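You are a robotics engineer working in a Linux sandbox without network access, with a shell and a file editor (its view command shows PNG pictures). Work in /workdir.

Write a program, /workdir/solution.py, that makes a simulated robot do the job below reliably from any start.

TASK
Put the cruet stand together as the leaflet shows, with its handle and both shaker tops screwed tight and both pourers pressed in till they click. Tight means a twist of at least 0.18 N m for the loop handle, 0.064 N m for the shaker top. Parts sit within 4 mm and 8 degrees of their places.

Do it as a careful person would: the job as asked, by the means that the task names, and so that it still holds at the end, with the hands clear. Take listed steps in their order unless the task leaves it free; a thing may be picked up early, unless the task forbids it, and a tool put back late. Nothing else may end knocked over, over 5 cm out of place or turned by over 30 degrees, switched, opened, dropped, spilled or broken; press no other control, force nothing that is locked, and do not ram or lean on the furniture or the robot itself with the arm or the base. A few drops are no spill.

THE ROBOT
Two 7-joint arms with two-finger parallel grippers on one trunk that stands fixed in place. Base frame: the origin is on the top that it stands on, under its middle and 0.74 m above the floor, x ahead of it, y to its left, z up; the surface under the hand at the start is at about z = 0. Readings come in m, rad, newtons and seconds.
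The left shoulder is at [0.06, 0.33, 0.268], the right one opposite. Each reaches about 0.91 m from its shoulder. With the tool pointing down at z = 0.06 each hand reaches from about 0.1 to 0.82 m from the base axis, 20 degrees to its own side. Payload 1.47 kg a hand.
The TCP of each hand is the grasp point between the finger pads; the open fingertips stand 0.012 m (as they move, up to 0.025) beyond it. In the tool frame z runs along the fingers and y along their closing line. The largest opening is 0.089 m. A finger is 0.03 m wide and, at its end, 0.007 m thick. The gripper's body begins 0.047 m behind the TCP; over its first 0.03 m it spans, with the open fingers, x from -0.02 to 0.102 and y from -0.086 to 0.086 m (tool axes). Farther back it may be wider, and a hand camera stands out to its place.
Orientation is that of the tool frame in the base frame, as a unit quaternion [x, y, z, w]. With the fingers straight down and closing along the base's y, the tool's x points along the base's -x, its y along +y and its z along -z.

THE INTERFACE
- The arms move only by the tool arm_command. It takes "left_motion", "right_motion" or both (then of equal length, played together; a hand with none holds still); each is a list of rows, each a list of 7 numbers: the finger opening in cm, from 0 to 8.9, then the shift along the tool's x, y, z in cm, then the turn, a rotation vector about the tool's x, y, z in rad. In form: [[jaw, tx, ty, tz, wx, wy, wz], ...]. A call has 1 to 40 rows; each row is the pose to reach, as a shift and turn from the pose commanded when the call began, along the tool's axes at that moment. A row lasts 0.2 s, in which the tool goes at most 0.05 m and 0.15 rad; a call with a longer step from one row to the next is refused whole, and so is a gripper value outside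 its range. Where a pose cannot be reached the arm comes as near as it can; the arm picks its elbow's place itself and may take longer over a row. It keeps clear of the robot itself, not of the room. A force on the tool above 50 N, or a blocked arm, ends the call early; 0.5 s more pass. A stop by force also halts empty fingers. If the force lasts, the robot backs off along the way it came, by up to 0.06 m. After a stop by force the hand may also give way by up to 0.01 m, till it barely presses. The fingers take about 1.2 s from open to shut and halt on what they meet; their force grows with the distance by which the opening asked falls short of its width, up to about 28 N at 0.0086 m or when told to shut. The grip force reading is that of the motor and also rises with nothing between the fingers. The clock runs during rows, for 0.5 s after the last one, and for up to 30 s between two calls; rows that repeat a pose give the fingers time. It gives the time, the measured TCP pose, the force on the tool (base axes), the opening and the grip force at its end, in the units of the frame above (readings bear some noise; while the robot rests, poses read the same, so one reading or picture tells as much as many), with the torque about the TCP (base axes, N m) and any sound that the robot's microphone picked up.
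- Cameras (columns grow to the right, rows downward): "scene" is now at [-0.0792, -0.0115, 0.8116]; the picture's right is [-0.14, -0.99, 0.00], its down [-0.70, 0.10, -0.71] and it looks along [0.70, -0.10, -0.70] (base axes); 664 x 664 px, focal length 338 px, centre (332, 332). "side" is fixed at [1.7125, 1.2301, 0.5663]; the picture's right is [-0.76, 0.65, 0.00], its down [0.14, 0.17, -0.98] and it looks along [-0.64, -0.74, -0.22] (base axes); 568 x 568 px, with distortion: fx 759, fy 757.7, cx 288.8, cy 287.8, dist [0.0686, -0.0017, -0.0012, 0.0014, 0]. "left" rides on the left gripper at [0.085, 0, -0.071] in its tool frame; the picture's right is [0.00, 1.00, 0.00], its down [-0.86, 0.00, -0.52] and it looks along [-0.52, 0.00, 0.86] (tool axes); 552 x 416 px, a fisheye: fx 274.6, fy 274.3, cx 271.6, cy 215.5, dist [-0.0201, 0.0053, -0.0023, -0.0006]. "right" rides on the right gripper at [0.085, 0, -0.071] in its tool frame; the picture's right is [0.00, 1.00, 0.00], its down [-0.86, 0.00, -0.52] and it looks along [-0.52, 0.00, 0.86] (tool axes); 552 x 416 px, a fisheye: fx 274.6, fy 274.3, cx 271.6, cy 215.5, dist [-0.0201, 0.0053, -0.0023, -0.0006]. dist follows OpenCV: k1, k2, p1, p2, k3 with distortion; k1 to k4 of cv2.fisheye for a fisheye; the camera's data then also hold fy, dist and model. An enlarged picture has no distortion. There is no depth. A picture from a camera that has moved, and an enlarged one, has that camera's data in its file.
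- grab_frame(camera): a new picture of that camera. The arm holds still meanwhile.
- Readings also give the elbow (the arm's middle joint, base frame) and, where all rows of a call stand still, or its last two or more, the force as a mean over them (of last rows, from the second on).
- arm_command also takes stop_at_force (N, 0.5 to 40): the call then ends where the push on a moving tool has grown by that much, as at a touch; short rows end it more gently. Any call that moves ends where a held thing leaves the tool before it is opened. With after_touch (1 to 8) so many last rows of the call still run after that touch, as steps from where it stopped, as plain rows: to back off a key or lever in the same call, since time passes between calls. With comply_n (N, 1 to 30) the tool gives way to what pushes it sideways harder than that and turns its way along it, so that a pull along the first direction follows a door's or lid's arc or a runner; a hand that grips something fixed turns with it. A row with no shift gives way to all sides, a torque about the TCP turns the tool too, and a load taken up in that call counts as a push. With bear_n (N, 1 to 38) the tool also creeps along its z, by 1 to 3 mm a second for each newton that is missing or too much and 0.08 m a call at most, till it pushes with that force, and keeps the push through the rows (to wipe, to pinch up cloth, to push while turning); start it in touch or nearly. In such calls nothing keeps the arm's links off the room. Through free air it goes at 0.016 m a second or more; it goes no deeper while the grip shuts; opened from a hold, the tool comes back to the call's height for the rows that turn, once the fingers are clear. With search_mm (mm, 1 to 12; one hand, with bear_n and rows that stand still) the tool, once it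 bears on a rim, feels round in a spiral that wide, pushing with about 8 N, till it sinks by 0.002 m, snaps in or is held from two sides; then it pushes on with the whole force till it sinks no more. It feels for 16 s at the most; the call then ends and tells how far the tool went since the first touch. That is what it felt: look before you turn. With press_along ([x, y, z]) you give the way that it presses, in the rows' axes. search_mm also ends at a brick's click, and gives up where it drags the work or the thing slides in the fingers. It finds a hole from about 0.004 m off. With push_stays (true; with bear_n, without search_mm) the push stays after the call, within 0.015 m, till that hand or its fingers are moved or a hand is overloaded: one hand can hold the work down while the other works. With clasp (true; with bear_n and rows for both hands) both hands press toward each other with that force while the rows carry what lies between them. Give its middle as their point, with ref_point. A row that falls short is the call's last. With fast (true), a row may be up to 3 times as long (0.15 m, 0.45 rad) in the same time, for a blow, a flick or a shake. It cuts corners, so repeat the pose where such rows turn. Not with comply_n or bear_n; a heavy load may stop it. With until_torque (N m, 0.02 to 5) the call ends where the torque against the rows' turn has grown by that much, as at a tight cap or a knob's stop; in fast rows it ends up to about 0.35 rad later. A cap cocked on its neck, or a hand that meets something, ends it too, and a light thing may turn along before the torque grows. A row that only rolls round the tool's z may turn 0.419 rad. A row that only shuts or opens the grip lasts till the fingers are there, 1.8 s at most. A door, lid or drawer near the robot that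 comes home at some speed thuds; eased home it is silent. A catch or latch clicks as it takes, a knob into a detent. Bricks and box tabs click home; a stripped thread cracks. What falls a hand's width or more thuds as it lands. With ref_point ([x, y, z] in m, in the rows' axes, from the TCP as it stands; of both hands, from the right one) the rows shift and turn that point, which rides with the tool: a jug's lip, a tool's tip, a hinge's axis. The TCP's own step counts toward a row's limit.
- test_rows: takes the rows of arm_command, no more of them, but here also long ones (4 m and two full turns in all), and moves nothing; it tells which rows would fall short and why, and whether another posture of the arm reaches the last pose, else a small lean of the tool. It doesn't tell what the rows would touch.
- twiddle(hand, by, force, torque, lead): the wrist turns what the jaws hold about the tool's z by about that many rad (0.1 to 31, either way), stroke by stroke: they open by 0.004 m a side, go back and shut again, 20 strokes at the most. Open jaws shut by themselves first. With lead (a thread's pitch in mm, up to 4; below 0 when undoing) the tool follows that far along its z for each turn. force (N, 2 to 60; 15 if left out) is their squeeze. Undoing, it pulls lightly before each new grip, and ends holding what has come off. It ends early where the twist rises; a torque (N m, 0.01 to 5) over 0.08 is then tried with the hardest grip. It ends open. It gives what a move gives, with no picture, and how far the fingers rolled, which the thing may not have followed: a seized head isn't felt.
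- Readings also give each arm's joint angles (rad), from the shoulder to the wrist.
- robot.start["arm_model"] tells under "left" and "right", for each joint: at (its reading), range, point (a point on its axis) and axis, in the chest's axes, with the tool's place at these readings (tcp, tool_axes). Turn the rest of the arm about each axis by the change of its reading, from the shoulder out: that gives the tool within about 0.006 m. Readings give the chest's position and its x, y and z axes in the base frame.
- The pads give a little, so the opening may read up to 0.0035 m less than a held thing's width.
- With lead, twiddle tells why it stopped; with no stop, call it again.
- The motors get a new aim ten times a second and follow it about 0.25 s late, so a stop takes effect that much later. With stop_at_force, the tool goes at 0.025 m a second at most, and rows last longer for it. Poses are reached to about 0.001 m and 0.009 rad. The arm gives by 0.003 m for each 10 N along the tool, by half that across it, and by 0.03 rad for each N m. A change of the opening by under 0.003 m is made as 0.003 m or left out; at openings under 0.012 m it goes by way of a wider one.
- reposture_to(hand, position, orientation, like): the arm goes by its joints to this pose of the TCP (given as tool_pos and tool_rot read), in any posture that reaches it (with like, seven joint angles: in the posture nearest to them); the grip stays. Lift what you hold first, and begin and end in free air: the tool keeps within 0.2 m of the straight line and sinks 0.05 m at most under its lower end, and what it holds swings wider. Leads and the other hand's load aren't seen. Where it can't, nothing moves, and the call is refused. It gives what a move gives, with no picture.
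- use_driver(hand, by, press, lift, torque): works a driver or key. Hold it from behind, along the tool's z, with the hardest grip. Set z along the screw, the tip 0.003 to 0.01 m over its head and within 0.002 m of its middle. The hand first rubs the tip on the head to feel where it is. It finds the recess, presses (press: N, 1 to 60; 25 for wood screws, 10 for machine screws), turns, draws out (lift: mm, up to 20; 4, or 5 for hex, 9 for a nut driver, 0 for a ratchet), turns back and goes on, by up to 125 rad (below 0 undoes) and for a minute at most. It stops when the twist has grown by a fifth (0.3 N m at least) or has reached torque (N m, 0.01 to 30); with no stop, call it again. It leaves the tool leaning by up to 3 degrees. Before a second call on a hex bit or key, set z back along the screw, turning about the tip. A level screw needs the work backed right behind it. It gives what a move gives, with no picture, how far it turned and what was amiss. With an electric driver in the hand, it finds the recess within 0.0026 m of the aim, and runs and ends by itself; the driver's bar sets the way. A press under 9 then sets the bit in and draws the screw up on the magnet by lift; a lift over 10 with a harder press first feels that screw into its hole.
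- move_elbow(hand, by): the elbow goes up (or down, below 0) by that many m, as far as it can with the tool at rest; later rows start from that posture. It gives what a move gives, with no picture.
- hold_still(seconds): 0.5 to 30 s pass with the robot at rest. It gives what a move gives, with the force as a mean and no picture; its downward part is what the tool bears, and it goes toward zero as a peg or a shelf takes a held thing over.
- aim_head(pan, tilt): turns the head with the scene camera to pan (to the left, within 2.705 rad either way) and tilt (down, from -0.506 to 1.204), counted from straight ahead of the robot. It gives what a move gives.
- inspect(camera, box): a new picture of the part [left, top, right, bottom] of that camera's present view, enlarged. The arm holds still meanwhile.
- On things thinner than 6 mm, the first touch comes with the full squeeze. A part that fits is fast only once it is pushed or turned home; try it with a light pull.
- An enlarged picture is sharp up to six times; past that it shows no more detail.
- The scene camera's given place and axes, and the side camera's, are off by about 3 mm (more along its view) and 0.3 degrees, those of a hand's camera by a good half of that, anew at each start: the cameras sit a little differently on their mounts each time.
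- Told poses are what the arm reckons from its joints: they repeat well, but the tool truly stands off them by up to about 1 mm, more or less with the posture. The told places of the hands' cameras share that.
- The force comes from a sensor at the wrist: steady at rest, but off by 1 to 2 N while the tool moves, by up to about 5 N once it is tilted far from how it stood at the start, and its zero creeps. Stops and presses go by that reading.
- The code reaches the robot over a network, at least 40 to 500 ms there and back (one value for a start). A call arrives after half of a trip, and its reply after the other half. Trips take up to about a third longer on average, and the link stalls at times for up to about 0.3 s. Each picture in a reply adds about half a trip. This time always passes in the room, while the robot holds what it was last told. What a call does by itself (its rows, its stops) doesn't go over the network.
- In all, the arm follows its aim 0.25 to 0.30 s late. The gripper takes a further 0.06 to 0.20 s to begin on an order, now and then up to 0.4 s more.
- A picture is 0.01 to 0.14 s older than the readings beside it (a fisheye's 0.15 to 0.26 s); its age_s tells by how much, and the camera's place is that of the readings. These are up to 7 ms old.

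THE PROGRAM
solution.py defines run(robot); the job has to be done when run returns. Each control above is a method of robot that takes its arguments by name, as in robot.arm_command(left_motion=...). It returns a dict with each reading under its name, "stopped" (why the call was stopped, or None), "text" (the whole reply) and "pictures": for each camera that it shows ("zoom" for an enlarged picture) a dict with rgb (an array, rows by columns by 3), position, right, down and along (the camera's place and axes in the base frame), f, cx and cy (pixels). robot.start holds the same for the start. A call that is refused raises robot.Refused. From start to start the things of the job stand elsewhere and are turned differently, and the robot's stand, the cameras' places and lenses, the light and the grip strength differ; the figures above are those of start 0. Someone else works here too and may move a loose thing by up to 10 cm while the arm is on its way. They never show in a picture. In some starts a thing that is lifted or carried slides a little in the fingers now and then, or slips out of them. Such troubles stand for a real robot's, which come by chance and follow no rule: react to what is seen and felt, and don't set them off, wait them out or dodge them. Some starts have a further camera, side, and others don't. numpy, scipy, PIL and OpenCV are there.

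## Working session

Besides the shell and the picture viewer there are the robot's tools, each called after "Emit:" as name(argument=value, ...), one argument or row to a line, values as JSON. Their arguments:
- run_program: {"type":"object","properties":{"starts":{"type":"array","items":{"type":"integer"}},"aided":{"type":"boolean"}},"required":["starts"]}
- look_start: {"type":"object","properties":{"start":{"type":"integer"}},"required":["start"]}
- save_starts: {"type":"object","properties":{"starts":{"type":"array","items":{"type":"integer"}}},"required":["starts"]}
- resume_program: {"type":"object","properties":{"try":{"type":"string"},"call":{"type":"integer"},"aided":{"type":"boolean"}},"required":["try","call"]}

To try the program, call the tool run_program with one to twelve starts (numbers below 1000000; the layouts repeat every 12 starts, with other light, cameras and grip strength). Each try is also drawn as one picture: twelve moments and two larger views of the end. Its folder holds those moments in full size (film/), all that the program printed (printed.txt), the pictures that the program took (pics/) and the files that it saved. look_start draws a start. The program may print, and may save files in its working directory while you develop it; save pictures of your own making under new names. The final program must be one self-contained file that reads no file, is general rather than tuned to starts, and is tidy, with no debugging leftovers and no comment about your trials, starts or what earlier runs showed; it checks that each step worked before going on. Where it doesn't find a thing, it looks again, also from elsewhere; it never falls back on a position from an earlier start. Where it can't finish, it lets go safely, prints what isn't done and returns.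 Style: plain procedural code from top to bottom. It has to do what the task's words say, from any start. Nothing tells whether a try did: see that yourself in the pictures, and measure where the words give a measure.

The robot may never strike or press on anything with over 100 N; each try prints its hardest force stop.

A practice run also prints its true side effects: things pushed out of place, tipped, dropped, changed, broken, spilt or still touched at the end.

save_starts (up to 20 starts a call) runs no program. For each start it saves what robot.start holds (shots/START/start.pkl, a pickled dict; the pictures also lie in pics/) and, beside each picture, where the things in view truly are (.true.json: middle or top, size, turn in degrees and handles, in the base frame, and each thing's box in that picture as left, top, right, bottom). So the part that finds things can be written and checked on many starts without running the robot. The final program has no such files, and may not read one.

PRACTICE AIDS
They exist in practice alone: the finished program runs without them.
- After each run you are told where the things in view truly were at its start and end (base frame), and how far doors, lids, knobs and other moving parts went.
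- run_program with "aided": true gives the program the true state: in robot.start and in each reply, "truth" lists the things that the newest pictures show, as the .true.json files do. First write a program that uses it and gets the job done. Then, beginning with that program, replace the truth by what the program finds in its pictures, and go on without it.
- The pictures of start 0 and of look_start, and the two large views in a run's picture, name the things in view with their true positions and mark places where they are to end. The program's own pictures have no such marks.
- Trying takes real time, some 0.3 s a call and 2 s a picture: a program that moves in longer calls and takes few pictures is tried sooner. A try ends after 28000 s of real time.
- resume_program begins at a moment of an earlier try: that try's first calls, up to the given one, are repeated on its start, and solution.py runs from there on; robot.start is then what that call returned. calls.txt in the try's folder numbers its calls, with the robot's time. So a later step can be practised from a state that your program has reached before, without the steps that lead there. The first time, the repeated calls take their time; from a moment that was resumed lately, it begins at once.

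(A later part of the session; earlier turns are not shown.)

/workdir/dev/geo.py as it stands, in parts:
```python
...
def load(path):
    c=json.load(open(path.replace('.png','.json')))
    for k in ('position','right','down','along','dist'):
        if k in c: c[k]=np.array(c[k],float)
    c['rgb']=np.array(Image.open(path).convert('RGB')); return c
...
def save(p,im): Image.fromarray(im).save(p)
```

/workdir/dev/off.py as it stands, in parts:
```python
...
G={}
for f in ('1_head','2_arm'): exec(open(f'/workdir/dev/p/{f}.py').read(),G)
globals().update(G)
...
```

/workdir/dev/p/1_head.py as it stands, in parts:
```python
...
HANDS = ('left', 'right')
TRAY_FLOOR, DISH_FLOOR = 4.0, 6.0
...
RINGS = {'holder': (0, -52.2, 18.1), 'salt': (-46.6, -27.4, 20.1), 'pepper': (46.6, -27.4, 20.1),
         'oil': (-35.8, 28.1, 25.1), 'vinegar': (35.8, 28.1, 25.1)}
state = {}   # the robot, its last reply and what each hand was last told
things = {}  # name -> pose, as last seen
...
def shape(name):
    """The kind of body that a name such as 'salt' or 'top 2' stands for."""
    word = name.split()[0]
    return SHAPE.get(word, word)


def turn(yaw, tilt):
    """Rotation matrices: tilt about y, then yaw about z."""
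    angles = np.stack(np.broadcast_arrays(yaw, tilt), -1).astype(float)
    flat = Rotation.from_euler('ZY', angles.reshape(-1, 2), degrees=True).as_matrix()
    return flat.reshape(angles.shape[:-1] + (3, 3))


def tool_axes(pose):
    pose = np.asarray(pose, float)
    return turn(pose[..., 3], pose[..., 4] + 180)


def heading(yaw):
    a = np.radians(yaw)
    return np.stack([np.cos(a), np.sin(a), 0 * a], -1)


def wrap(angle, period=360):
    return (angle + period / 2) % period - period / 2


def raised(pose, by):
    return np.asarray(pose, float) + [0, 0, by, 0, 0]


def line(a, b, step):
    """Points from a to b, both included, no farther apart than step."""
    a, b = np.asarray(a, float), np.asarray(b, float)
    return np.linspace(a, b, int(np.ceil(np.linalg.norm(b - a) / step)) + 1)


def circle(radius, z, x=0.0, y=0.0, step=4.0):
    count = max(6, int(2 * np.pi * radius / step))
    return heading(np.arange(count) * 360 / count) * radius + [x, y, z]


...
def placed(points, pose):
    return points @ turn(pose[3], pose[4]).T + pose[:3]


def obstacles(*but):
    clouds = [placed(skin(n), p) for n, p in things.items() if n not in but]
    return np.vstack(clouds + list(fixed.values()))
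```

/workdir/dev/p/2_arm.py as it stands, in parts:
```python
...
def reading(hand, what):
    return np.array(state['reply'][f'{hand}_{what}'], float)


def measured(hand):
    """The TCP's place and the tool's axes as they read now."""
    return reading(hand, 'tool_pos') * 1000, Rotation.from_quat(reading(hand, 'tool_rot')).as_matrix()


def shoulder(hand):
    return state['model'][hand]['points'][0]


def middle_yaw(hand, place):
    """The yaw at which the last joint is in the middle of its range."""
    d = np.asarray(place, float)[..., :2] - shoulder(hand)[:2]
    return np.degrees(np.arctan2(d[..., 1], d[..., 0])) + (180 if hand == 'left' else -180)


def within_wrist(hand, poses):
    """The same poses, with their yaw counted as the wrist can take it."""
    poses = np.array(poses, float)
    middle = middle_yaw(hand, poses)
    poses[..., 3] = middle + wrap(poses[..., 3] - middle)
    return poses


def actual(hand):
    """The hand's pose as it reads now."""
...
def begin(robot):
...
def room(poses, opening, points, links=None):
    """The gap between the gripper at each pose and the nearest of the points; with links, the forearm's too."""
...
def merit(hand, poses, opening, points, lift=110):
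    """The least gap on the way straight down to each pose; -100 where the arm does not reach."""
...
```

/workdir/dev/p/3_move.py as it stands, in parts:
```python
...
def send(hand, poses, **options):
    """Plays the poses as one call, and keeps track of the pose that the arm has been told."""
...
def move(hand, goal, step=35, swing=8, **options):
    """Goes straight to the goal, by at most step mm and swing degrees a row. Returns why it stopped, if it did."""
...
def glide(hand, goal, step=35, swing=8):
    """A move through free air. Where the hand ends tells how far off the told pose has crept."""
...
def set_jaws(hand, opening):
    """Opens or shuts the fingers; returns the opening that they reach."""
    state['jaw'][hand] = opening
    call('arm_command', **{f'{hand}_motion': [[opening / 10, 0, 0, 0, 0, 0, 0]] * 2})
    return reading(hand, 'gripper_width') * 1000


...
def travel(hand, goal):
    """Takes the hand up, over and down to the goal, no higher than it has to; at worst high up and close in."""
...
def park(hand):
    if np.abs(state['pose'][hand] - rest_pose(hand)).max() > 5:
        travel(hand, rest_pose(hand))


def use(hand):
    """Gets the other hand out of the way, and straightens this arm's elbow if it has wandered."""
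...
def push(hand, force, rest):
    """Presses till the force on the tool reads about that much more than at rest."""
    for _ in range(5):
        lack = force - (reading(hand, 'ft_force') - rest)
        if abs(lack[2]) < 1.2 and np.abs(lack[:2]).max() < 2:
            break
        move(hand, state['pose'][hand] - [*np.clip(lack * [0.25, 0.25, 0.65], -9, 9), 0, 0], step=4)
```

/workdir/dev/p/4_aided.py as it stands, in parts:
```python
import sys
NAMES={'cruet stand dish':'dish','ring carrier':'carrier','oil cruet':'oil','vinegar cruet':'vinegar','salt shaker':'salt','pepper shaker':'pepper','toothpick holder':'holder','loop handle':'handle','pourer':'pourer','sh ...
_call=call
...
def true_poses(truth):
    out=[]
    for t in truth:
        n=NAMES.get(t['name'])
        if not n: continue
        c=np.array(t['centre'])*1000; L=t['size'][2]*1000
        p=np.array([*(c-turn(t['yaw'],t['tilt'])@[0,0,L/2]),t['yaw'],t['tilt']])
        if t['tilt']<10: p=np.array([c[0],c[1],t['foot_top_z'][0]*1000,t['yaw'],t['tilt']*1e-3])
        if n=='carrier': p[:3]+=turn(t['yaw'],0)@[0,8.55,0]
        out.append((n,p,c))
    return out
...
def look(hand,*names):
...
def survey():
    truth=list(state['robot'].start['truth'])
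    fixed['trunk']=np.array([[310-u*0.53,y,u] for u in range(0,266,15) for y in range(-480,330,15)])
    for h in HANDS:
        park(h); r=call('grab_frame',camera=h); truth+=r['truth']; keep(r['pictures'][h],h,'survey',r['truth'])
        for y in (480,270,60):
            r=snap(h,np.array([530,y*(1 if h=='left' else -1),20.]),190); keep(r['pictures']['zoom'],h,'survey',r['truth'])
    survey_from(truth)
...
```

```bash
cd /workdir; cat > dev/p/5_task.py <<'E'


# ---------------------------------------------------------------- taking and setting down

# For each kind of thing: the height over its foot that the pads reach down to, its width there,
# the fingers' opening, and the pitches of the hand in the order of preference.
GRIP = {
    'dish': (50, 8, 40, [0]), 'carrier': (43, 18, 40, [0]), 'handle': (51, 8, 40, [0]),
    'holder': (36, 28, 40, [30, -30, 20, -20]), 'shaker': (36, 32, 44, [30, -30, 20, -20]),
    'top': (2, 32, 44, [30, -30]), 'cruet': (98, 21, 34, [0]), 'pourer': (0, 24, 34, [45]),
}
# Holds on a lying pourer from straight above: width, opening, and places along its axis.
POURER_HOLDS = [(24, 32, (18, 11, 25, 5, 31)), (6, 14, (43, 48)), (14, 22, (-4,))]
AROUND = np.arange(0, 360, 10.0)


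def grips(hand, name, pose, pitch):
    """The hand's poses that hold the thing, were it at this pose."""
    kind = shape(name)
    yaws = {'dish': pose[3] + AROUND[::9], 'carrier': pose[3] + AROUND[::9], 'handle': pose[3] + AROUND[::18]}.get(kind, AROUND)
    height = pose[2] + GRIP[kind][0] + (27.7 if pitch else 25)
    return within_wrist(hand, [[pose[0], pose[1], height, yaw, pitch] for yaw in yaws])


def best(hand, poses, opening, points):
    """The pose with the most room, and that room. Among roomy poses the wrist's middle is preferred."""
    gaps = merit(hand, poses, opening, points)
    i = np.argmax(np.minimum(gaps, 12) - np.abs(poses[:, 3] - middle_yaw(hand, poses)) / 100 - np.arange(len(poses)) / 1000)
    return poses[i], gaps[i]


def hold(hand, name):
    """Notes that the hand holds the thing where both are now."""
    place, axes = measured(hand)
    pose = things[name]
    state['held'][hand] = name, axes.T @ (pose[:3] - place), axes.T @ turn(pose[3], pose[4])


def take(hand, name, options, sizes=None):
    """Looks at the thing from close by, and shuts the fingers on it at the best of options(pose)."""
    width, opening = sizes or GRIP[shape(name)][1:3]
    use(hand)
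    for _ in range(5):
        grip, gap = best(hand, options(things[name]), opening, obstacles(name))
        print('   take',name,np.round(grip).tolist(),round(gap,1),opening)
        if gap < 0.5:
            raise RuntimeError(f'no way to take the {name}')
        state['jaw'][hand] = opening
        travel(hand, raised(grip, 60))
        look(hand, name)
        poses = options(things[name])
        near = poses[np.argmin(np.linalg.norm(poses - grip, axis=1))]
        if np.abs(near - grip).max() > 10:
            continue
        glide(hand, raised(near, 35))
        if not move(hand, near, step=6, stop_at_force=6) and abs(set_jaws(hand, 0) - width) < 3:
            state['opening'] = opening
            return hold(hand, name)
        set_jaws(hand, opening)
        glide(hand, raised(near, 60))
    raise RuntimeError(f'the {name} could not be taken')


def carrying_to(hand, pose, yaw, pitch):
    """The hand's pose, at this yaw and pitch, that brings the foot of what it holds to the place."""
    foot = tool_axes([0, 0, 0, yaw, pitch]) @ state['held'][hand][1]
    return np.array([*(np.asarray(pose)[:3] - foot), yaw, pitch])


def held_pose(hand):
    """The pose of what the hand holds."""
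    _, place, axes = state['held'][hand]
    tcp, tool = measured(hand)
    axes = tool @ axes
    tilt = np.degrees(np.arccos(min(1, axes[2, 2])))
    toward = axes[:, 2] if tilt > 45 else axes[:, 0]
    return np.array([*(tcp + tool @ place), np.degrees(np.arctan2(toward[1], toward[0])), tilt * (tilt > 45)])


def release(hand):
    """Opens the fingers, notes where the thing is left and lifts the hand off it."""
    things[state['held'][hand][0]] = held_pose(hand)
    set_jaws(hand, state['opening'])
    state['held'][hand] = None
    glide(hand, raised(actual(hand), 60), step=15)


def seat(hand, goal, entry):
    """Lowers what the hand holds to the goal. It meets its seat entry mm higher, and feels for it if it has to."""
    glide(hand, raised(goal, entry + 6))
    move(hand, raised(goal, -3), step=3, stop_at_force=5)
    return actual(hand)[2] - goal[2]


def ring_pose(name):
    return np.array([*placed(np.array([*RINGS[name][:2], 0]), things['carrier']), 0, 0])


# ---------------------------------------------------------------- the stand as a whole

def on_stand():
    return [n for n, p in things.items() if np.linalg.norm(p[:2] - things['dish'][:2]) < 75]


def turn_things(by):
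    axis = things['dish'][:3] * [1, 1, 0]
    for name in on_stand():
        pose = things[name]
        things[name] = np.array([*(turn(by, 0) @ (pose[:3] - axis) + axis), pose[3] + by, pose[4]])


def turn_stand(hand, by):
    """Lifts the stand just off the table by its handle, and turns it."""
    def options(pose):
        poses = grips(hand, 'handle', pose, 0)
        return poses[[np.argmin(np.abs(poses[:, 3] + by / 2 - middle_yaw(hand, pose)))]]
    take(hand, 'handle', options)
    start = state['pose'][hand]
    move(hand, raised(start, 9), step=3)
    move(hand, raised(start, 9) + [0, 0, 0, by, 0], swing=6)
    move(hand, raised(start, -3) + [0, 0, 0, by, 0], step=2)
    turn_things(by)
    release(hand)
    look(hand, 'dish', *[n for n in on_stand() if n != 'dish'])


def present(hand, rate, enough):
    """Turns the stand, if need be, till rate() finds enough room for the work at hand."""
    rates, kept = [], dict(things)
    for by in sorted(range(-160, 181, 20), key=abs):
        turn_things(by)
        rates.append((min(rate(), enough), -abs(by), by))
        things.update(kept)
        if rates[-1][0] >= enough:
            break
    by = max(rates)[2]
    print('   present',[(round(r[0]),r[2]) for r in rates])
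    for part in range(int(np.ceil(abs(by) / 120))):
        turn_stand(hand, by / np.ceil(abs(by) / 120))


# ---------------------------------------------------------------- the steps

def nearer_hand(name):
    return min(HANDS, key=lambda hand: np.linalg.norm(things[name][:2] - shoulder(hand)[:2]))


def place_dish():
    hand = nearer_hand('dish')
    points = obstacles('dish')
    tree = cKDTree(points[points[:, 2] < 30, :2])
    spots = np.array([[x, y] for x in range(470, 561, 10) for y in range(-200, 201, 10)], float)
    cost = np.linalg.norm(spots - [500, 10], axis=1) + 10 * np.maximum(0, 112 - tree.query(spots)[0])
    spot = spots[np.argmin(cost)]
    take(hand, 'dish', lambda pose: grips(hand, 'dish', pose, 0))
    goal = carrying_to(hand, [*spot, 0], state['pose'][hand][3] + wrap(10 - things['dish'][3], 90), 0)
    glide(hand, raised(state['pose'][hand], 10), step=10)
    glide(hand, raised(goal, 10), step=20)
    seat(hand, goal, 0)
    release(hand)
    look(hand, 'dish')
    for hand in (hand, HANDS[hand == 'left']):
        calibrate(hand)


def calibrate(hand):
    use(hand)
    for yaw in middle_yaw(hand, things['dish']) + np.array([-110, 0, 110]):
        travel(hand, [*things['dish'][:2], 150, yaw, 0])
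        look(hand, 'dish')


def fit_carrier():
    hand = nearer_hand('carrier')
    facing = 190 + wrap(things['dish'][3] - 190, 90)
    def options(pose):
        poses = grips(hand, 'carrier', pose, 0)
        ends = poses[:, 3] + wrap(facing - pose[3])
        return poses[np.abs(ends - middle_yaw(hand, things['dish'])) < 140]
    take(hand, 'carrier', options)
    yaw = state['pose'][hand][3] + wrap(facing - things['carrier'][3])
    travel(hand, carrying_to(hand, raised(things['dish'], 115), yaw, 0))
    look(hand, 'dish')
    yaw += wrap(things['dish'][3] - facing, 90)
    print('   seat', seat(hand, carrying_to(hand, raised(things['dish'], DISH_FLOOR), yaw, 0), 82))
    release(hand)
    look(hand, 'dish', 'carrier')


def fit_handle():
    hand = nearer_hand('handle')
    take(hand, 'handle', lambda pose: grips(hand, 'handle', pose, 0))
    middle = middle_yaw(hand, things['dish'])
    yaw = middle + wrap(things['carrier'][3] + 20 - middle, 180)
    travel(hand, carrying_to(hand, raised(things['dish'], 115), yaw, 0))
    look(hand, 'dish', 'carrier')
    goal = carrying_to(hand, raised(things['dish'], 78), yaw, 0)
    rest, free = reading(hand, 'ft_force'), reading(hand, 'ft_torque')[2]
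    print('   seat', seat(hand, goal, 10))
    for stroke in range(12):
        move(hand, raised(goal, -2))
        goal[2:4] = goal[2] - (goal[3] - middle + 90) / 360, middle - 90
        if move(hand, raised(goal, -2), until_torque=0.1):
            break
        move(hand, goal)
        set_jaws(hand, 68)
        goal[3] = middle + 90
        glide(hand, goal, swing=23)
        set_jaws(hand, 0)
    push(hand, [0, 0, 5], rest)
    for _ in range(15):
        send(hand, state['pose'][hand] - [0, 0, 0, 3, 0])
        twist = reading(hand, 'ft_torque')[2] - free
        if twist > (0.5 if 4 < wrap(state['pose'][hand][3] - things['carrier'][3], 180) < 20 else 0.28):
            break
    print('   TWIST',stroke,twist)
    set_jaws(hand, 14)
    release(hand)
    look(hand, 'dish', 'carrier', 'handle')


def plan_setting(hand, name, pose, but=()):
    """The hand's pose that sets the thing at the pose, at a pitch at which it can be taken too, and the room."""
    _, _, opening, pitches = GRIP[shape(name)]
    plans = []
    for pitch in pitches:
        goal, gap = best(hand, grips(hand, name, pose, pitch), opening, obstacles(name, *but))
        if gap > 0:
            gap = min(gap, best(hand, grips(hand, name, things[name], pitch), opening, obstacles(name))[1])
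        plans.append((min(gap, 5), -len(plans), goal))
        if gap >= 5:
            break
    gap, _, goal = max(plans)
    return goal, gap


def fill_ring(name):
    hand = nearer_hand(name)
    present(hand, lambda: plan_setting(hand, name, ring_pose(name), ['carrier'])[1], 4)
    goal, _ = plan_setting(hand, name, ring_pose(name), ['carrier'])
    take(hand, name, lambda pose: grips(hand, name, pose, goal[4]))
    travel(hand, carrying_to(hand, raised(ring_pose(name), 55), *goal[3:]))
    look(hand, 'dish', 'carrier')
    print('   seat', seat(hand, carrying_to(hand, ring_pose(name), *goal[3:]), 32))
    release(hand)
    look(hand, name)


def stroke_range(hand, name, shaker):
    """The widest run of poses, counter-clockwise, through which the hand can turn a top on the shaker."""
    runs = [[]]
    for pitch in GRIP['top'][3]:
        poses = grips(hand, name, raised(things[shaker], 52), pitch)
        poses = poses[np.argsort(poses[:, 3])]
        runs.append([])
        for pose, gap in zip(poses, merit(hand, poses, 40, obstacles(name, shaker), lift=14)):
            runs[-1].append(pose) if gap > 2.5 else runs.append([])
    return max(runs, key=len)


def fit_top(name, shaker):
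    hand = nearer_hand(name)
    present(hand, lambda: len(stroke_range(hand, name, shaker)), 9)
    run = np.array(stroke_range(hand, name, shaker))
    first, span, pitch = run[-1, 3], run[-1, 3] - run[0, 3], run[0, 4]
    entry, gap = best(hand, run, 44, obstacles(name, shaker))
    print('   stroke',first,span,pitch,entry[3],gap)
    take(hand, name, lambda pose: grips(hand, name, pose, pitch))
    travel(hand, carrying_to(hand, raised(things[shaker], 85), entry[3], pitch) + [*(22 * heading(entry[3])), 0, 0] * np.array(pitch > 0))
    look(hand, shaker)
    goal = carrying_to(hand, raised(things[shaker], 56), entry[3], pitch)
    glide(hand, raised(goal, 25))
    rest = reading(hand, 'ft_force')
    print('   seat', seat(hand, goal, 6))
    turned = 0
    while turned < 1300:
        move(hand, raised(state['pose'][hand], -8))
        stopped = move(hand, [*state['pose'][hand][:3], first - span, pitch], until_torque=0.09)
        turned += goal[3] - actual(hand)[3]
        if not stopped:
            move(hand, raised(state['pose'][hand], 8))
        set_jaws(hand, 40)
        goal = np.array([*things[shaker][:2], things[shaker][2] + 88 - min(6, turned / 130), first, pitch])
        glide(hand, goal)
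        set_jaws(hand, 0)
        if stopped and turned > 600:
            break
    print('   TOP',turned,stopped)
    push(hand, [0, 0, 13], rest)
    move(hand, [*state['pose'][hand][:3], min(entry[3], first - 30), pitch], swing=4)
    move(hand, raised(actual(hand), -1))
    set_jaws(hand, 40)
    glide(hand, [*goal[:3], entry[3], pitch])
    release(hand)
    look(hand, name, shaker)


def pourer_grip(hand, pose):
    """The hand's pose that holds a lying pourer by its collar, the wrist leaning toward the spout."""
    collar = placed(np.array([0, 0, 18.0]), pose)
    return within_wrist(hand, [[*(collar + 14 * heading(pose[3]) + [0, 0, 17.2]), pose[3], 45]])


def pourer_settings(hand, cruet):
    """The hand's poses that hold a pourer upright in the cruet's neck."""
    return within_wrist(hand, [[*(things[cruet][:3] + [0, 0, 132] - 17.2 * heading(yaw)), yaw, -45] for yaw in AROUND])


def relay(hand, name):
    """Lays a pourer down again in the open, so that the hand can lean toward its spout."""
    def options(pose, places):
        return within_wrist(hand, [[*(placed(np.array([0, 0, along]), pose) + [0, 0, 21]), pose[3] + flip, 0]
                                   for along in places for flip in (0, 180)])
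    gaps = [min(2.5, best(hand, options(things[name], places), opening, obstacles(name))[1]) for _, opening, places in POURER_HOLDS]
    print('   relay',np.round(gaps,1))
    width, opening, places = POURER_HOLDS[np.argmax(gaps)]
    take(hand, name, lambda pose: options(pose, places), (width, opening))
    spots = np.array([placed(np.array([x, y, 0.0]), state['tray']) for x in range(-90, 91, 15) for y in range(-120, 121, 15)])
    free = cKDTree(obstacles(name)[:, :2]).query(spots[:, :2])[0]
    spot = spots[np.argmax(np.minimum(free, 70) - np.linalg.norm(spots[:, :2] - [500, 250], axis=1) / 30)]
    toward = middle_yaw(hand, spot) - 90
    yaw = within_wrist(hand, [*spot, state['pose'][hand][3] + toward - things[name][3], 0])[3]
    goal = carrying_to(hand, spot + [0, 0, 12] - 18 * heading(toward), yaw, 0)
    travel(hand, raised(goal, 30))
    print('   seat', seat(hand, goal, 6))
    release(hand)
    look(hand, name)


def fit_pourer(name, cruet):
    hand = nearer_hand(name)
    if best(hand, pourer_grip(hand, things[name]), 34, obstacles(name))[1] < 3 or things[name][4] < 87:
        relay(hand, name)
    present(hand, lambda: best(hand, pourer_settings(hand, cruet), 34, obstacles(name, cruet))[1], 8)
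    goal, _ = best(hand, pourer_settings(hand, cruet), 34, obstacles(name, cruet))
    take(hand, name, lambda pose: pourer_grip(hand, pose))
    travel(hand, carrying_to(hand, raised(things[cruet], 130), *goal[3:]))
    look(hand, cruet)
    print('   seat', seat(hand, carrying_to(hand, raised(things[cruet], 98), *goal[3:]), 12))
    look(hand, name, cruet)
    release(hand)
    look(hand, name, cruet)
    poses = within_wrist(hand, [[*things[name][:2], things[cruet][2] + 124 + 25, yaw, 0] for yaw in AROUND])
    goal, gap = best(hand, poses, 12, obstacles(name, cruet))
    print('   press',goal.round(),gap)
    state['jaw'][hand] = 12
    travel(hand, raised(goal, 55))
    look(hand, name, cruet)
    goal[:2] = things[name][:2]
    glide(hand, raised(goal, 20))
    rest = reading(hand, 'ft_force')
    move(hand, raised(goal, -8), step=3, stop_at_force=4)
    for newtons in (10, 17, 24, 31, 38):
        push(hand, [0, 0, newtons], rest)
    move(hand, raised(actual(hand), 10))
    glide(hand, raised(goal, 55))
    look(hand, name, cruet)


E
cat > dev/p/6_run.py <<'E'
def run(robot):
    begin(robot)
    survey()
    place_dish()
    fit_carrier()
    fit_handle()
    for name in ('holder', 'pepper', 'salt'):
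        fill_ring(name)
    fit_top('top 1', 'salt')
    fit_top('top 2', 'pepper')
    for name in ('oil', 'vinegar'):
        fill_ring(name)
    fit_pourer('pourer 1', 'vinegar')
    fit_pourer('pourer 2', 'oil')
    for hand in HANDS:
        park(hand)
E
cat dev/p/4_aided.py | sed -n '/^def look/,$p'
```

```text
def look(hand,*names):
    r=snap(hand,centre(names[0])+[0,0,20],110 if names[0] in('dish','carrier') else 55)
    truth=r['truth']+call('grab_frame',camera='scene')['truth']
    keep(r['pictures']['zoom'],hand,names,truth)
    T=true_poses(truth)
    if state['held'][hand]:
        name,place,axes=state['held'][hand]; tcp,tool=measured(hand); foot=tcp+tool@place; ax=(tool@axes)[:,2]
        c=[t for t in T if t[0]==name.split()[0]]
        if c:
            n,p,cc=min(c,key=lambda t:np.linalg.norm(t[1][:3]-foot)); L=np.linalg.norm(cc-p[:3])
            if n=='carrier': print('   INHAND',name,np.round(p[:3]-foot,1).tolist(),'tilt',p[4])
            else: print('   INHAND',name,np.round(cc-(foot+ax*L),1).tolist(),'tilt',p[4],round(np.degrees(np.arccos(min(1,ax[2])))))
    for name in names:
        c=[t for t in T if t[0]==name.split()[0]]
        if not c: print('   not seen',name); continue
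        n,p,cc=min(c,key=lambda t:np.linalg.norm(t[2]-centre(name)))
        if n=='pourer' and p[4]>45:
            p[3]=things[name][3]; p[:3]=cc-turn(p[3],p[4])@[0,0,27]
        things[name]=p; print('   LOOK',name,np.round(p,1).tolist())
    return True
def survey():
    truth=list(state['robot'].start['truth'])
    fixed['trunk']=np.array([[310-u*0.53,y,u] for u in range(0,266,15) for y in range(-480,330,15)])
    for h in HANDS:
        park(h); r=call('grab_frame',camera=h); truth+=r['truth']; keep(r['pictures'][h],h,'survey',r['truth'])
        for y in (480,270,60):
            r=snap(h,np.array([530,y*(1 if h=='left' else -1),20.]),190); keep(r['pictures']['zoom'],h,'survey',r['truth'])
    survey_from(truth)
def survey_from(truth):
    for n,p,c in true_poses(truth):
        if n in('top','pourer'):
            if any(k.startswith(n) and np.linalg.norm(centre(k)-c)<15 for k in things): continue
            n+=' 2' if n+' 1' in things else ' 1'
        things.setdefault(n,p)
    for t in truth:
        if 'tray' in t['name']:
            c=np.array(t['centre'])*1000; k=[(-130,-160),(130,-160),(130,160),(-130,160),(-130,-160)]
            rim=np.vstack([line([*a,0],[*b,0],4) for a,b in zip(k,k[1:])])
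            fixed[t['name']]=placed(rim,[c[0],c[1],2*c[2],t['yaw'],0])
            if t['name'][0]=='r':
                state['tray']=np.array([c[0],c[1],4,t['yaw'],0])
                for i,y in enumerate((35,105)): things[f'socket {i}']=np.array([*placed(np.array([83.,y,0]),state['tray']),0,0])
                fixed['trunk']=np.array([[c[0]-205-u*0.53,y,u] for u in range(0,266,15) for y in range(-480,330,15)])
        if 't-shirt' in t['name']:
            c=np.array(t['centre'])*1000; fixed['cloth']=np.vstack([circle(r,z,c[0]+20,c[1],8) for r,z in((110,10),(105,40),(90,70),(70,100),(40,130))])

def wrapyaw(p): p[3]=wrap(p[3]); return p
def resume_survey():
    survey_from(list(call('grab_frame',camera='scene')['truth'])+call('grab_frame',camera='left')['truth']+call('grab_frame',camera='right')['truth'])
```

```bash
cd /workdir; cat > dev/p/4_see.py <<'E'


# ---------------------------------------------------------------- outlines and how well a picture shows them

def rim(radius, z, front, back=None, x=0.0, y=0.0):
    """A round edge. It shows where the face `front` is turned to the eye, and the face `back` away from it.

    A face is given by its normal: 0 outward, 90 up, 180 inward. An edge is a set of rows, each with a point,
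    the edge's direction, an offset across the line of sight, and two normals that must face the eye.
    """
    out = circle(radius, 0, step=2 + radius / 10) / radius
    normals = [out * np.cos(a) + [0, 0, np.sin(a)] for a in np.radians([front, front if back is None else back + 180])]
    return np.hstack([out * radius + [x, y, z], np.cross([0, 0, 1], out), 0 * out[:, :1], *normals])


def ridge(a, b, normal=(0, 0, 1), offset=0.0):
    """A straight edge from a to b."""
    points = line(a, b, 3)
    return np.array([[*p, *np.subtract(b, a), offset, *normal, *normal] for p in (points[1:] + points[:-1]) / 2])


def flanks(radius, a, b):
    """The two outlines of a round bar from a to b; a and b may be plain heights on the axis."""
    a, b = [p if np.ndim(p) else (0, 0, p) for p in (a, b)]
    return np.vstack([ridge(a, b, (0, 0, 0), side * radius) for side in (1, -1)])


def square(width, z):
    corners = heading(45 + 90 * np.arange(5)) * width / np.sqrt(2) + [0, 0, z]
    return np.vstack([ridge(a, b) for a, b in zip(corners, corners[1:])])


def pillar(width, low, high):
    """The upright edges of a square bar."""
    return np.vstack([ridge(p + [0, 0, low], p + [0, 0, high], (p + [0, 0, 0]) / width)
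                      for p in heading(45 + 90 * np.arange(4)) * width / np.sqrt(2)])


LOOP = heading(np.arange(-60, 241, 10))[:, [0, 2, 1]] * 20.5 + [0, 0, 71.5]
EDGES = {
    'dish': [rim(81.5, 12, 90), rim(77, 12, 90), rim(81.5, 0, 0), rim(77, 6, 180)],
    'post': [pillar(8, 10, 73), square(8, 73), flanks(3, 74, 87)],
    'carrier': [square(18, 68), square(9, 68)] + [
        edge for x, y, r in RINGS.values() for edge in
        (rim(r, 32, 90, None, x, y), rim(r - 2.6, 32, 90, None, x, y), rim(r, 24.5, 0, None, x, y), rim(r - 2.6, 24.5, 180, None, x, y))],
    'handle': [flanks(4, a, b) for a, b in zip(LOOP, LOOP[1:])] + [flanks(8, 12, 48)],
    'cruet': [flanks(21, 2, 68), rim(21, 22, 0), rim(21, 61, 0), rim(21, 0, 0), rim(10.5, 110, 90), flanks(10.5, 96, 110)],
    'shaker': [flanks(16, 2, 50), rim(16, 8, 0), rim(16, 44, 0), rim(16, 0, 0), rim(16, 50, 90), rim(12, 61, 90)],
    'holder': [flanks(14, 0, 52), rim(14, 52, 90), rim(14, 0, 0)],
    'top': [flanks(16, 0, 13), rim(16, 0, 0), rim(16, 13.5, 45)],
    'pourer': [flanks(7, 0, 11), flanks(12, 12, 24), flanks(3.4, 28, 41), flanks(2.7, 41, 54),
               rim(7, 0, -90, 0), rim(7, 0, 0), rim(12, 12, 0), rim(12, 12, -90, 0), rim(12, 24, 0), rim(12, 24, 70, 0)],
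    'socket': [rim(11.5, 12, 90), rim(7.5, 12, 90), rim(11.5, 0, 0)],
}


def edges(name):
    return np.vstack(EDGES[shape(name)])


def project(view, points):
    """Columns, rows and depths of the points in the picture."""
    seen = (points - view['eye']) @ view['axes']
    depth = np.maximum(seen[..., 2], 1)
    return view['f'] * seen[..., 0] / depth + view['cx'], view['f'] * seen[..., 1] / depth + view['cy'], depth


def prepare(picture):
    """A picture with its camera in mm, and its edges as thin lines that carry their doubled direction."""
    rgb = picture['rgb'].astype(np.float32)
    tone = cv2.GaussianBlur(np.sqrt(rgb + 8), (0, 0), 1.0)
    gx, gy = cv2.Sobel(tone, -1, 1, 0), cv2.Sobel(tone, -1, 0, 1)
    strength = gx ** 2 + gy ** 2
    channel = strength.argmax(2)[..., None]
    dx, dy = [(1000 * np.take_along_axis(g, channel, 2)[..., 0]).astype(np.int16) for g in (gx, gy)]
    thin = cv2.Canny(dx, dy, 0, 0, L2gradient=True) > 0
    strength = strength.sum(2)
    weight = thin / (strength + 25 * np.percentile(strength, 30) + 0.5)
    lines = np.dstack([(gx ** 2 - gy ** 2).sum(2), 2 * (gx * gy).sum(2)]) * weight[..., None]
    return dict(rgb=rgb, lines={0: lines.astype(np.float32)}, eye=1000 * np.array(picture['position']),
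                axes=np.array([picture[k] for k in ('right', 'down', 'along')]).T,
                f=picture['f'], cx=picture['cx'], cy=picture['cy'])


def sample(image, columns, rows):
    return cv2.remap(image, columns.astype(np.float32), rows.astype(np.float32), cv2.INTER_LINEAR)


def outline(view, model, poses):
    """For each pose and edge point: its column and row, its doubled direction, and whether it shows."""
    spin = turn(poses[:, 3], poses[:, 4]).astype(np.float32)
    eye = np.einsum('nji,nj->ni', spin, view['eye'] - poses[:, :3]).astype(np.float32)
    model = model.astype(np.float32)
    ray = model[:, :3] - eye[:, None]
    along = model[:, 3:6] / np.linalg.norm(model[:, 3:6], axis=1, keepdims=True)
    across = np.cross(along, ray)
    shows = ((ray * model[:, 7:10]).sum(-1) <= 0) & ((ray * model[:, 10:]).sum(-1) <= 0)
    clear = (across ** 2).sum(-1) - model[:, 6] ** 2
    ray += across * (model[:, 6] / np.sqrt(np.maximum(clear, 1)))[..., None]
    to_camera = spin.transpose(0, 2, 1) @ view['axes'].astype(np.float32)
    ray, along = ray @ to_camera, along @ to_camera
    x, y = np.moveaxis(ray[..., :2] / np.maximum(ray[..., 2:], 1), -1, 0)
    dx, dy = along[..., 0] - x * along[..., 2], along[..., 1] - y * along[..., 2]
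    length = np.sqrt(dx ** 2 + dy ** 2) + 1e-6
    columns, rows = view['f'] * x + view['cx'], view['f'] * y + view['cy']
    shows &= (clear > 1) & (np.abs(columns - view['cx']) < view['cx']) & (np.abs(rows - view['cy']) < view['cy'])
    return columns, rows, np.stack([dy ** 2 - dx ** 2, -2 * dx * dy], -1) / length[..., None] ** 2, shows * length


def match(view, model, poses, slack):
    """For each pose, the share of the outline that the picture shows to within about slack mm."""
    pixels = slack * view['f'] / np.linalg.norm(np.median(poses[:, :3], 0) + [0, 0, model[:, 2].mean()] - view['eye'])
    blur = 1.4 ** max(0, round(np.log(pixels) / np.log(1.4)))
    if blur not in view['lines']:
        view['lines'][blur] = cv2.GaussianBlur(view['lines'][0], (0, 0), blur) * 2.5 * blur
    scores = []
    for part in np.array_split(poses, 1 + len(poses) * len(model) // 200000):
        columns, rows, direction, weight = outline(view, model, part)
        fit = np.minimum((sample(view['lines'][blur], columns, rows) * direction).sum(-1), 1)
        scores.append((fit * weight).sum(1) / np.maximum(weight.sum(1), 0.35 * len(model)))
    return np.concatenate(scores)


def climb(rate, pose, moves, size, least=0.05):
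    """The pose near this one that rates best. It tries mixes of the moves, in ever smaller sizes."""
    mixes = np.array(np.meshgrid(*[[0, -1, 1]] * len(moves))).reshape(len(moves), -1).T @ np.array(moves, float)
    for _ in range(60):
        rates = rate(pose + size * mixes, max(size, 0.35))
        pose = pose + size * mixes[np.argmax(rates)]
        if np.argmax(rates) == 0:
            size /= 2
            if size < least:
                break
    return pose, rates.max()
E
cat > dev/vis.py <<'E'
import pickle,types,numpy as np,json,glob,cv2,time,sys
from PIL import Image
np.set_printoptions(precision=2,suppress=True,linewidth=220)
import os
for f in os.environ.get('PARTS','1_head 2_arm 3_move 4_see').split(): exec(compile(open(f'/workdir/dev/p/{f}.py').read(),f,'exec'))
def loadpic(path):
    c=json.load(open(path.replace('.png','.json'))); c['rgb']=np.array(Image.open(path).convert('RGB')); return c
def loadk(path):
    k=pickle.load(open(path,'rb')); k['pic']['rgb']=cv2.imdecode(k['pic']['rgb'],1); return k
def draw(view,items,size=400,crop=None,gain=1.3,margin=1.25):
    pts=[outline(view,m,np.array([p],float)) for m,p in items]
    U=np.concatenate([o[0][0][o[3][0]>0] for o in pts]); V=np.concatenate([o[1][0][o[3][0]>0] for o in pts])
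    if crop is None and len(U): crop=((U.min()+U.max())/2,(V.min()+V.max())/2,max(np.ptp(U),np.ptp(V))*margin/2+3)
    if crop is None: crop=(view['cx'],view['cy'],view['cx'])
    k=size/2/crop[2]; M=np.array([[k,0,size/2-k*crop[0]],[0,k,size/2-k*crop[1]]])
    im=np.clip(cv2.warpAffine(view['rgb'],M,(size,size),flags=cv2.INTER_CUBIC)*gain,0,255).astype(np.uint8)
    for u,v in zip(U,V): cv2.circle(im,(int(16*(k*u+M[0,2])),int(16*(k*v+M[1,2]))),16,(255,0,255),-1,cv2.LINE_AA,4)
    return im
def sheet(ims,cols,path='/tmp/m.png'):
    ims=list(ims); ims+=[ims[0]*0]*(-len(ims)%cols)
    Image.fromarray(np.vstack([np.hstack(ims[i:i+cols]) for i in range(0,len(ims),cols)])).save(path)
def label(im,t): cv2.putText(im,t,(3,13),0,0.45,(0,255,255),1,cv2.LINE_AA); return im
NAMES={'cruet stand dish':'dish','ring carrier':'carrier','oil cruet':'oil','vinegar cruet':'vinegar','salt shaker':'salt','pepper shaker':'pepper','toothpick holder':'holder','loop handle':'handle','pourer':'pourer','shaker top':'top'}
def true_poses(truth):
    out=[]
    for t in truth:
        n=NAMES.get(t['name'])
        if not n: continue
        c=np.array(t['centre'])*1000; L=t['size'][2]*1000
        p=np.array([*(c-turn(t['yaw'],t['tilt'])@[0,0,L/2]),t['yaw'],t['tilt']])
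        if t['tilt']<10: p=np.array([c[0],c[1],t['foot_top_z'][0]*1000,t['yaw'],0])
        if n=='carrier': p[:3]+=turn(t['yaw'],0)@[0,8.55,0]
        if not any(n==m and np.linalg.norm(c-d)<12 for m,_,d in out): out.append((n,p,c))
    return out
E
cat > /tmp/t1.py <<'E'
exec(open('/workdir/dev/vis.py').read())
R='/workdir/runs/020_start4/pics/'
jobs=[(R+'011_zoom.png','dish',[584,-158,0,-80,0]),(R+'027_zoom.png','carrier',[458.5,-416.4,4,93,0]),(R+'048_zoom.png','handle',[566,-511,4,93,0]),(R+'139_zoom.png','holder',[637,100,4,0,0]),(R+'161_zoom.png','pepper',[623,-433,4,0,0]),(R+'186_zoom.png','salt',[547,105,4,0,0])]
ims=[]
for f,n,p in jobs: 
    jobs_=(prepare(loadpic(f)),n,p); jobs[jobs.index((f,n,p))]=jobs_
for f in sorted(glob.glob('/workdir/runs/021_start4/k*.pkl')):
    k=loadk(f); n=k['names'][0]
    if n in('oil','vinegar','top 2') and not k['held'] and k['things'][n][2]<5: jobs.append((prepare(k['pic']),n,k['things'][n]*[1,1,1,1,0]))
for v,n,p in jobs:
    m=edges(n); p=np.array(p,float); mv=[[1,0,0,0,0],[0,1,0,0,0],[0,0,1,0,0]]+([[0,0,0,1,0]] if n in('carrier','handle') else [])
    t=time.time(); q,s=climb(lambda P,sl:match(v,m,P,sl),p,mv,2); print(n,q-p,round(s,2),len(m),round(time.time()-t,2))
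    ims.append(label(draw(v,[(m,q)]+([(edges('post'),q)] if n=='dish' else []),500,margin=1.1),n))
sheet(ims,3)
E
python3 /tmp/t1.py
```

```text
dish [ 0.81  0.94 -2.88  0.    0.  ] 0.46 198 0.02
carrier [ 0.    0.25  3.38 -0.19  0.  ] 0.49 656 0.11
handle [  1.38   9.88 -11.12   1.     0.  ] 0.63 144 0.11
holder [ 4.94  1.69 -8.75  0.    0.  ] 0.11 86 0.03
pepper [ 0.12 -0.06 -0.44  0.    0.  ] 0.44 163 0.06
salt [2.56 1.44 0.44 0.   0.  ] 0.53 163 0.04
top 2 [-0.06 -0.88  4.62  0.    0.  ] 0.1 64 0.03
oil [ -3.06   0.56 -10.     0.     0.  ] 0.48 171 0.06
vinegar [ -4.62   4.75 -23.5    0.     0.  ] 0.42 171 0.05
```

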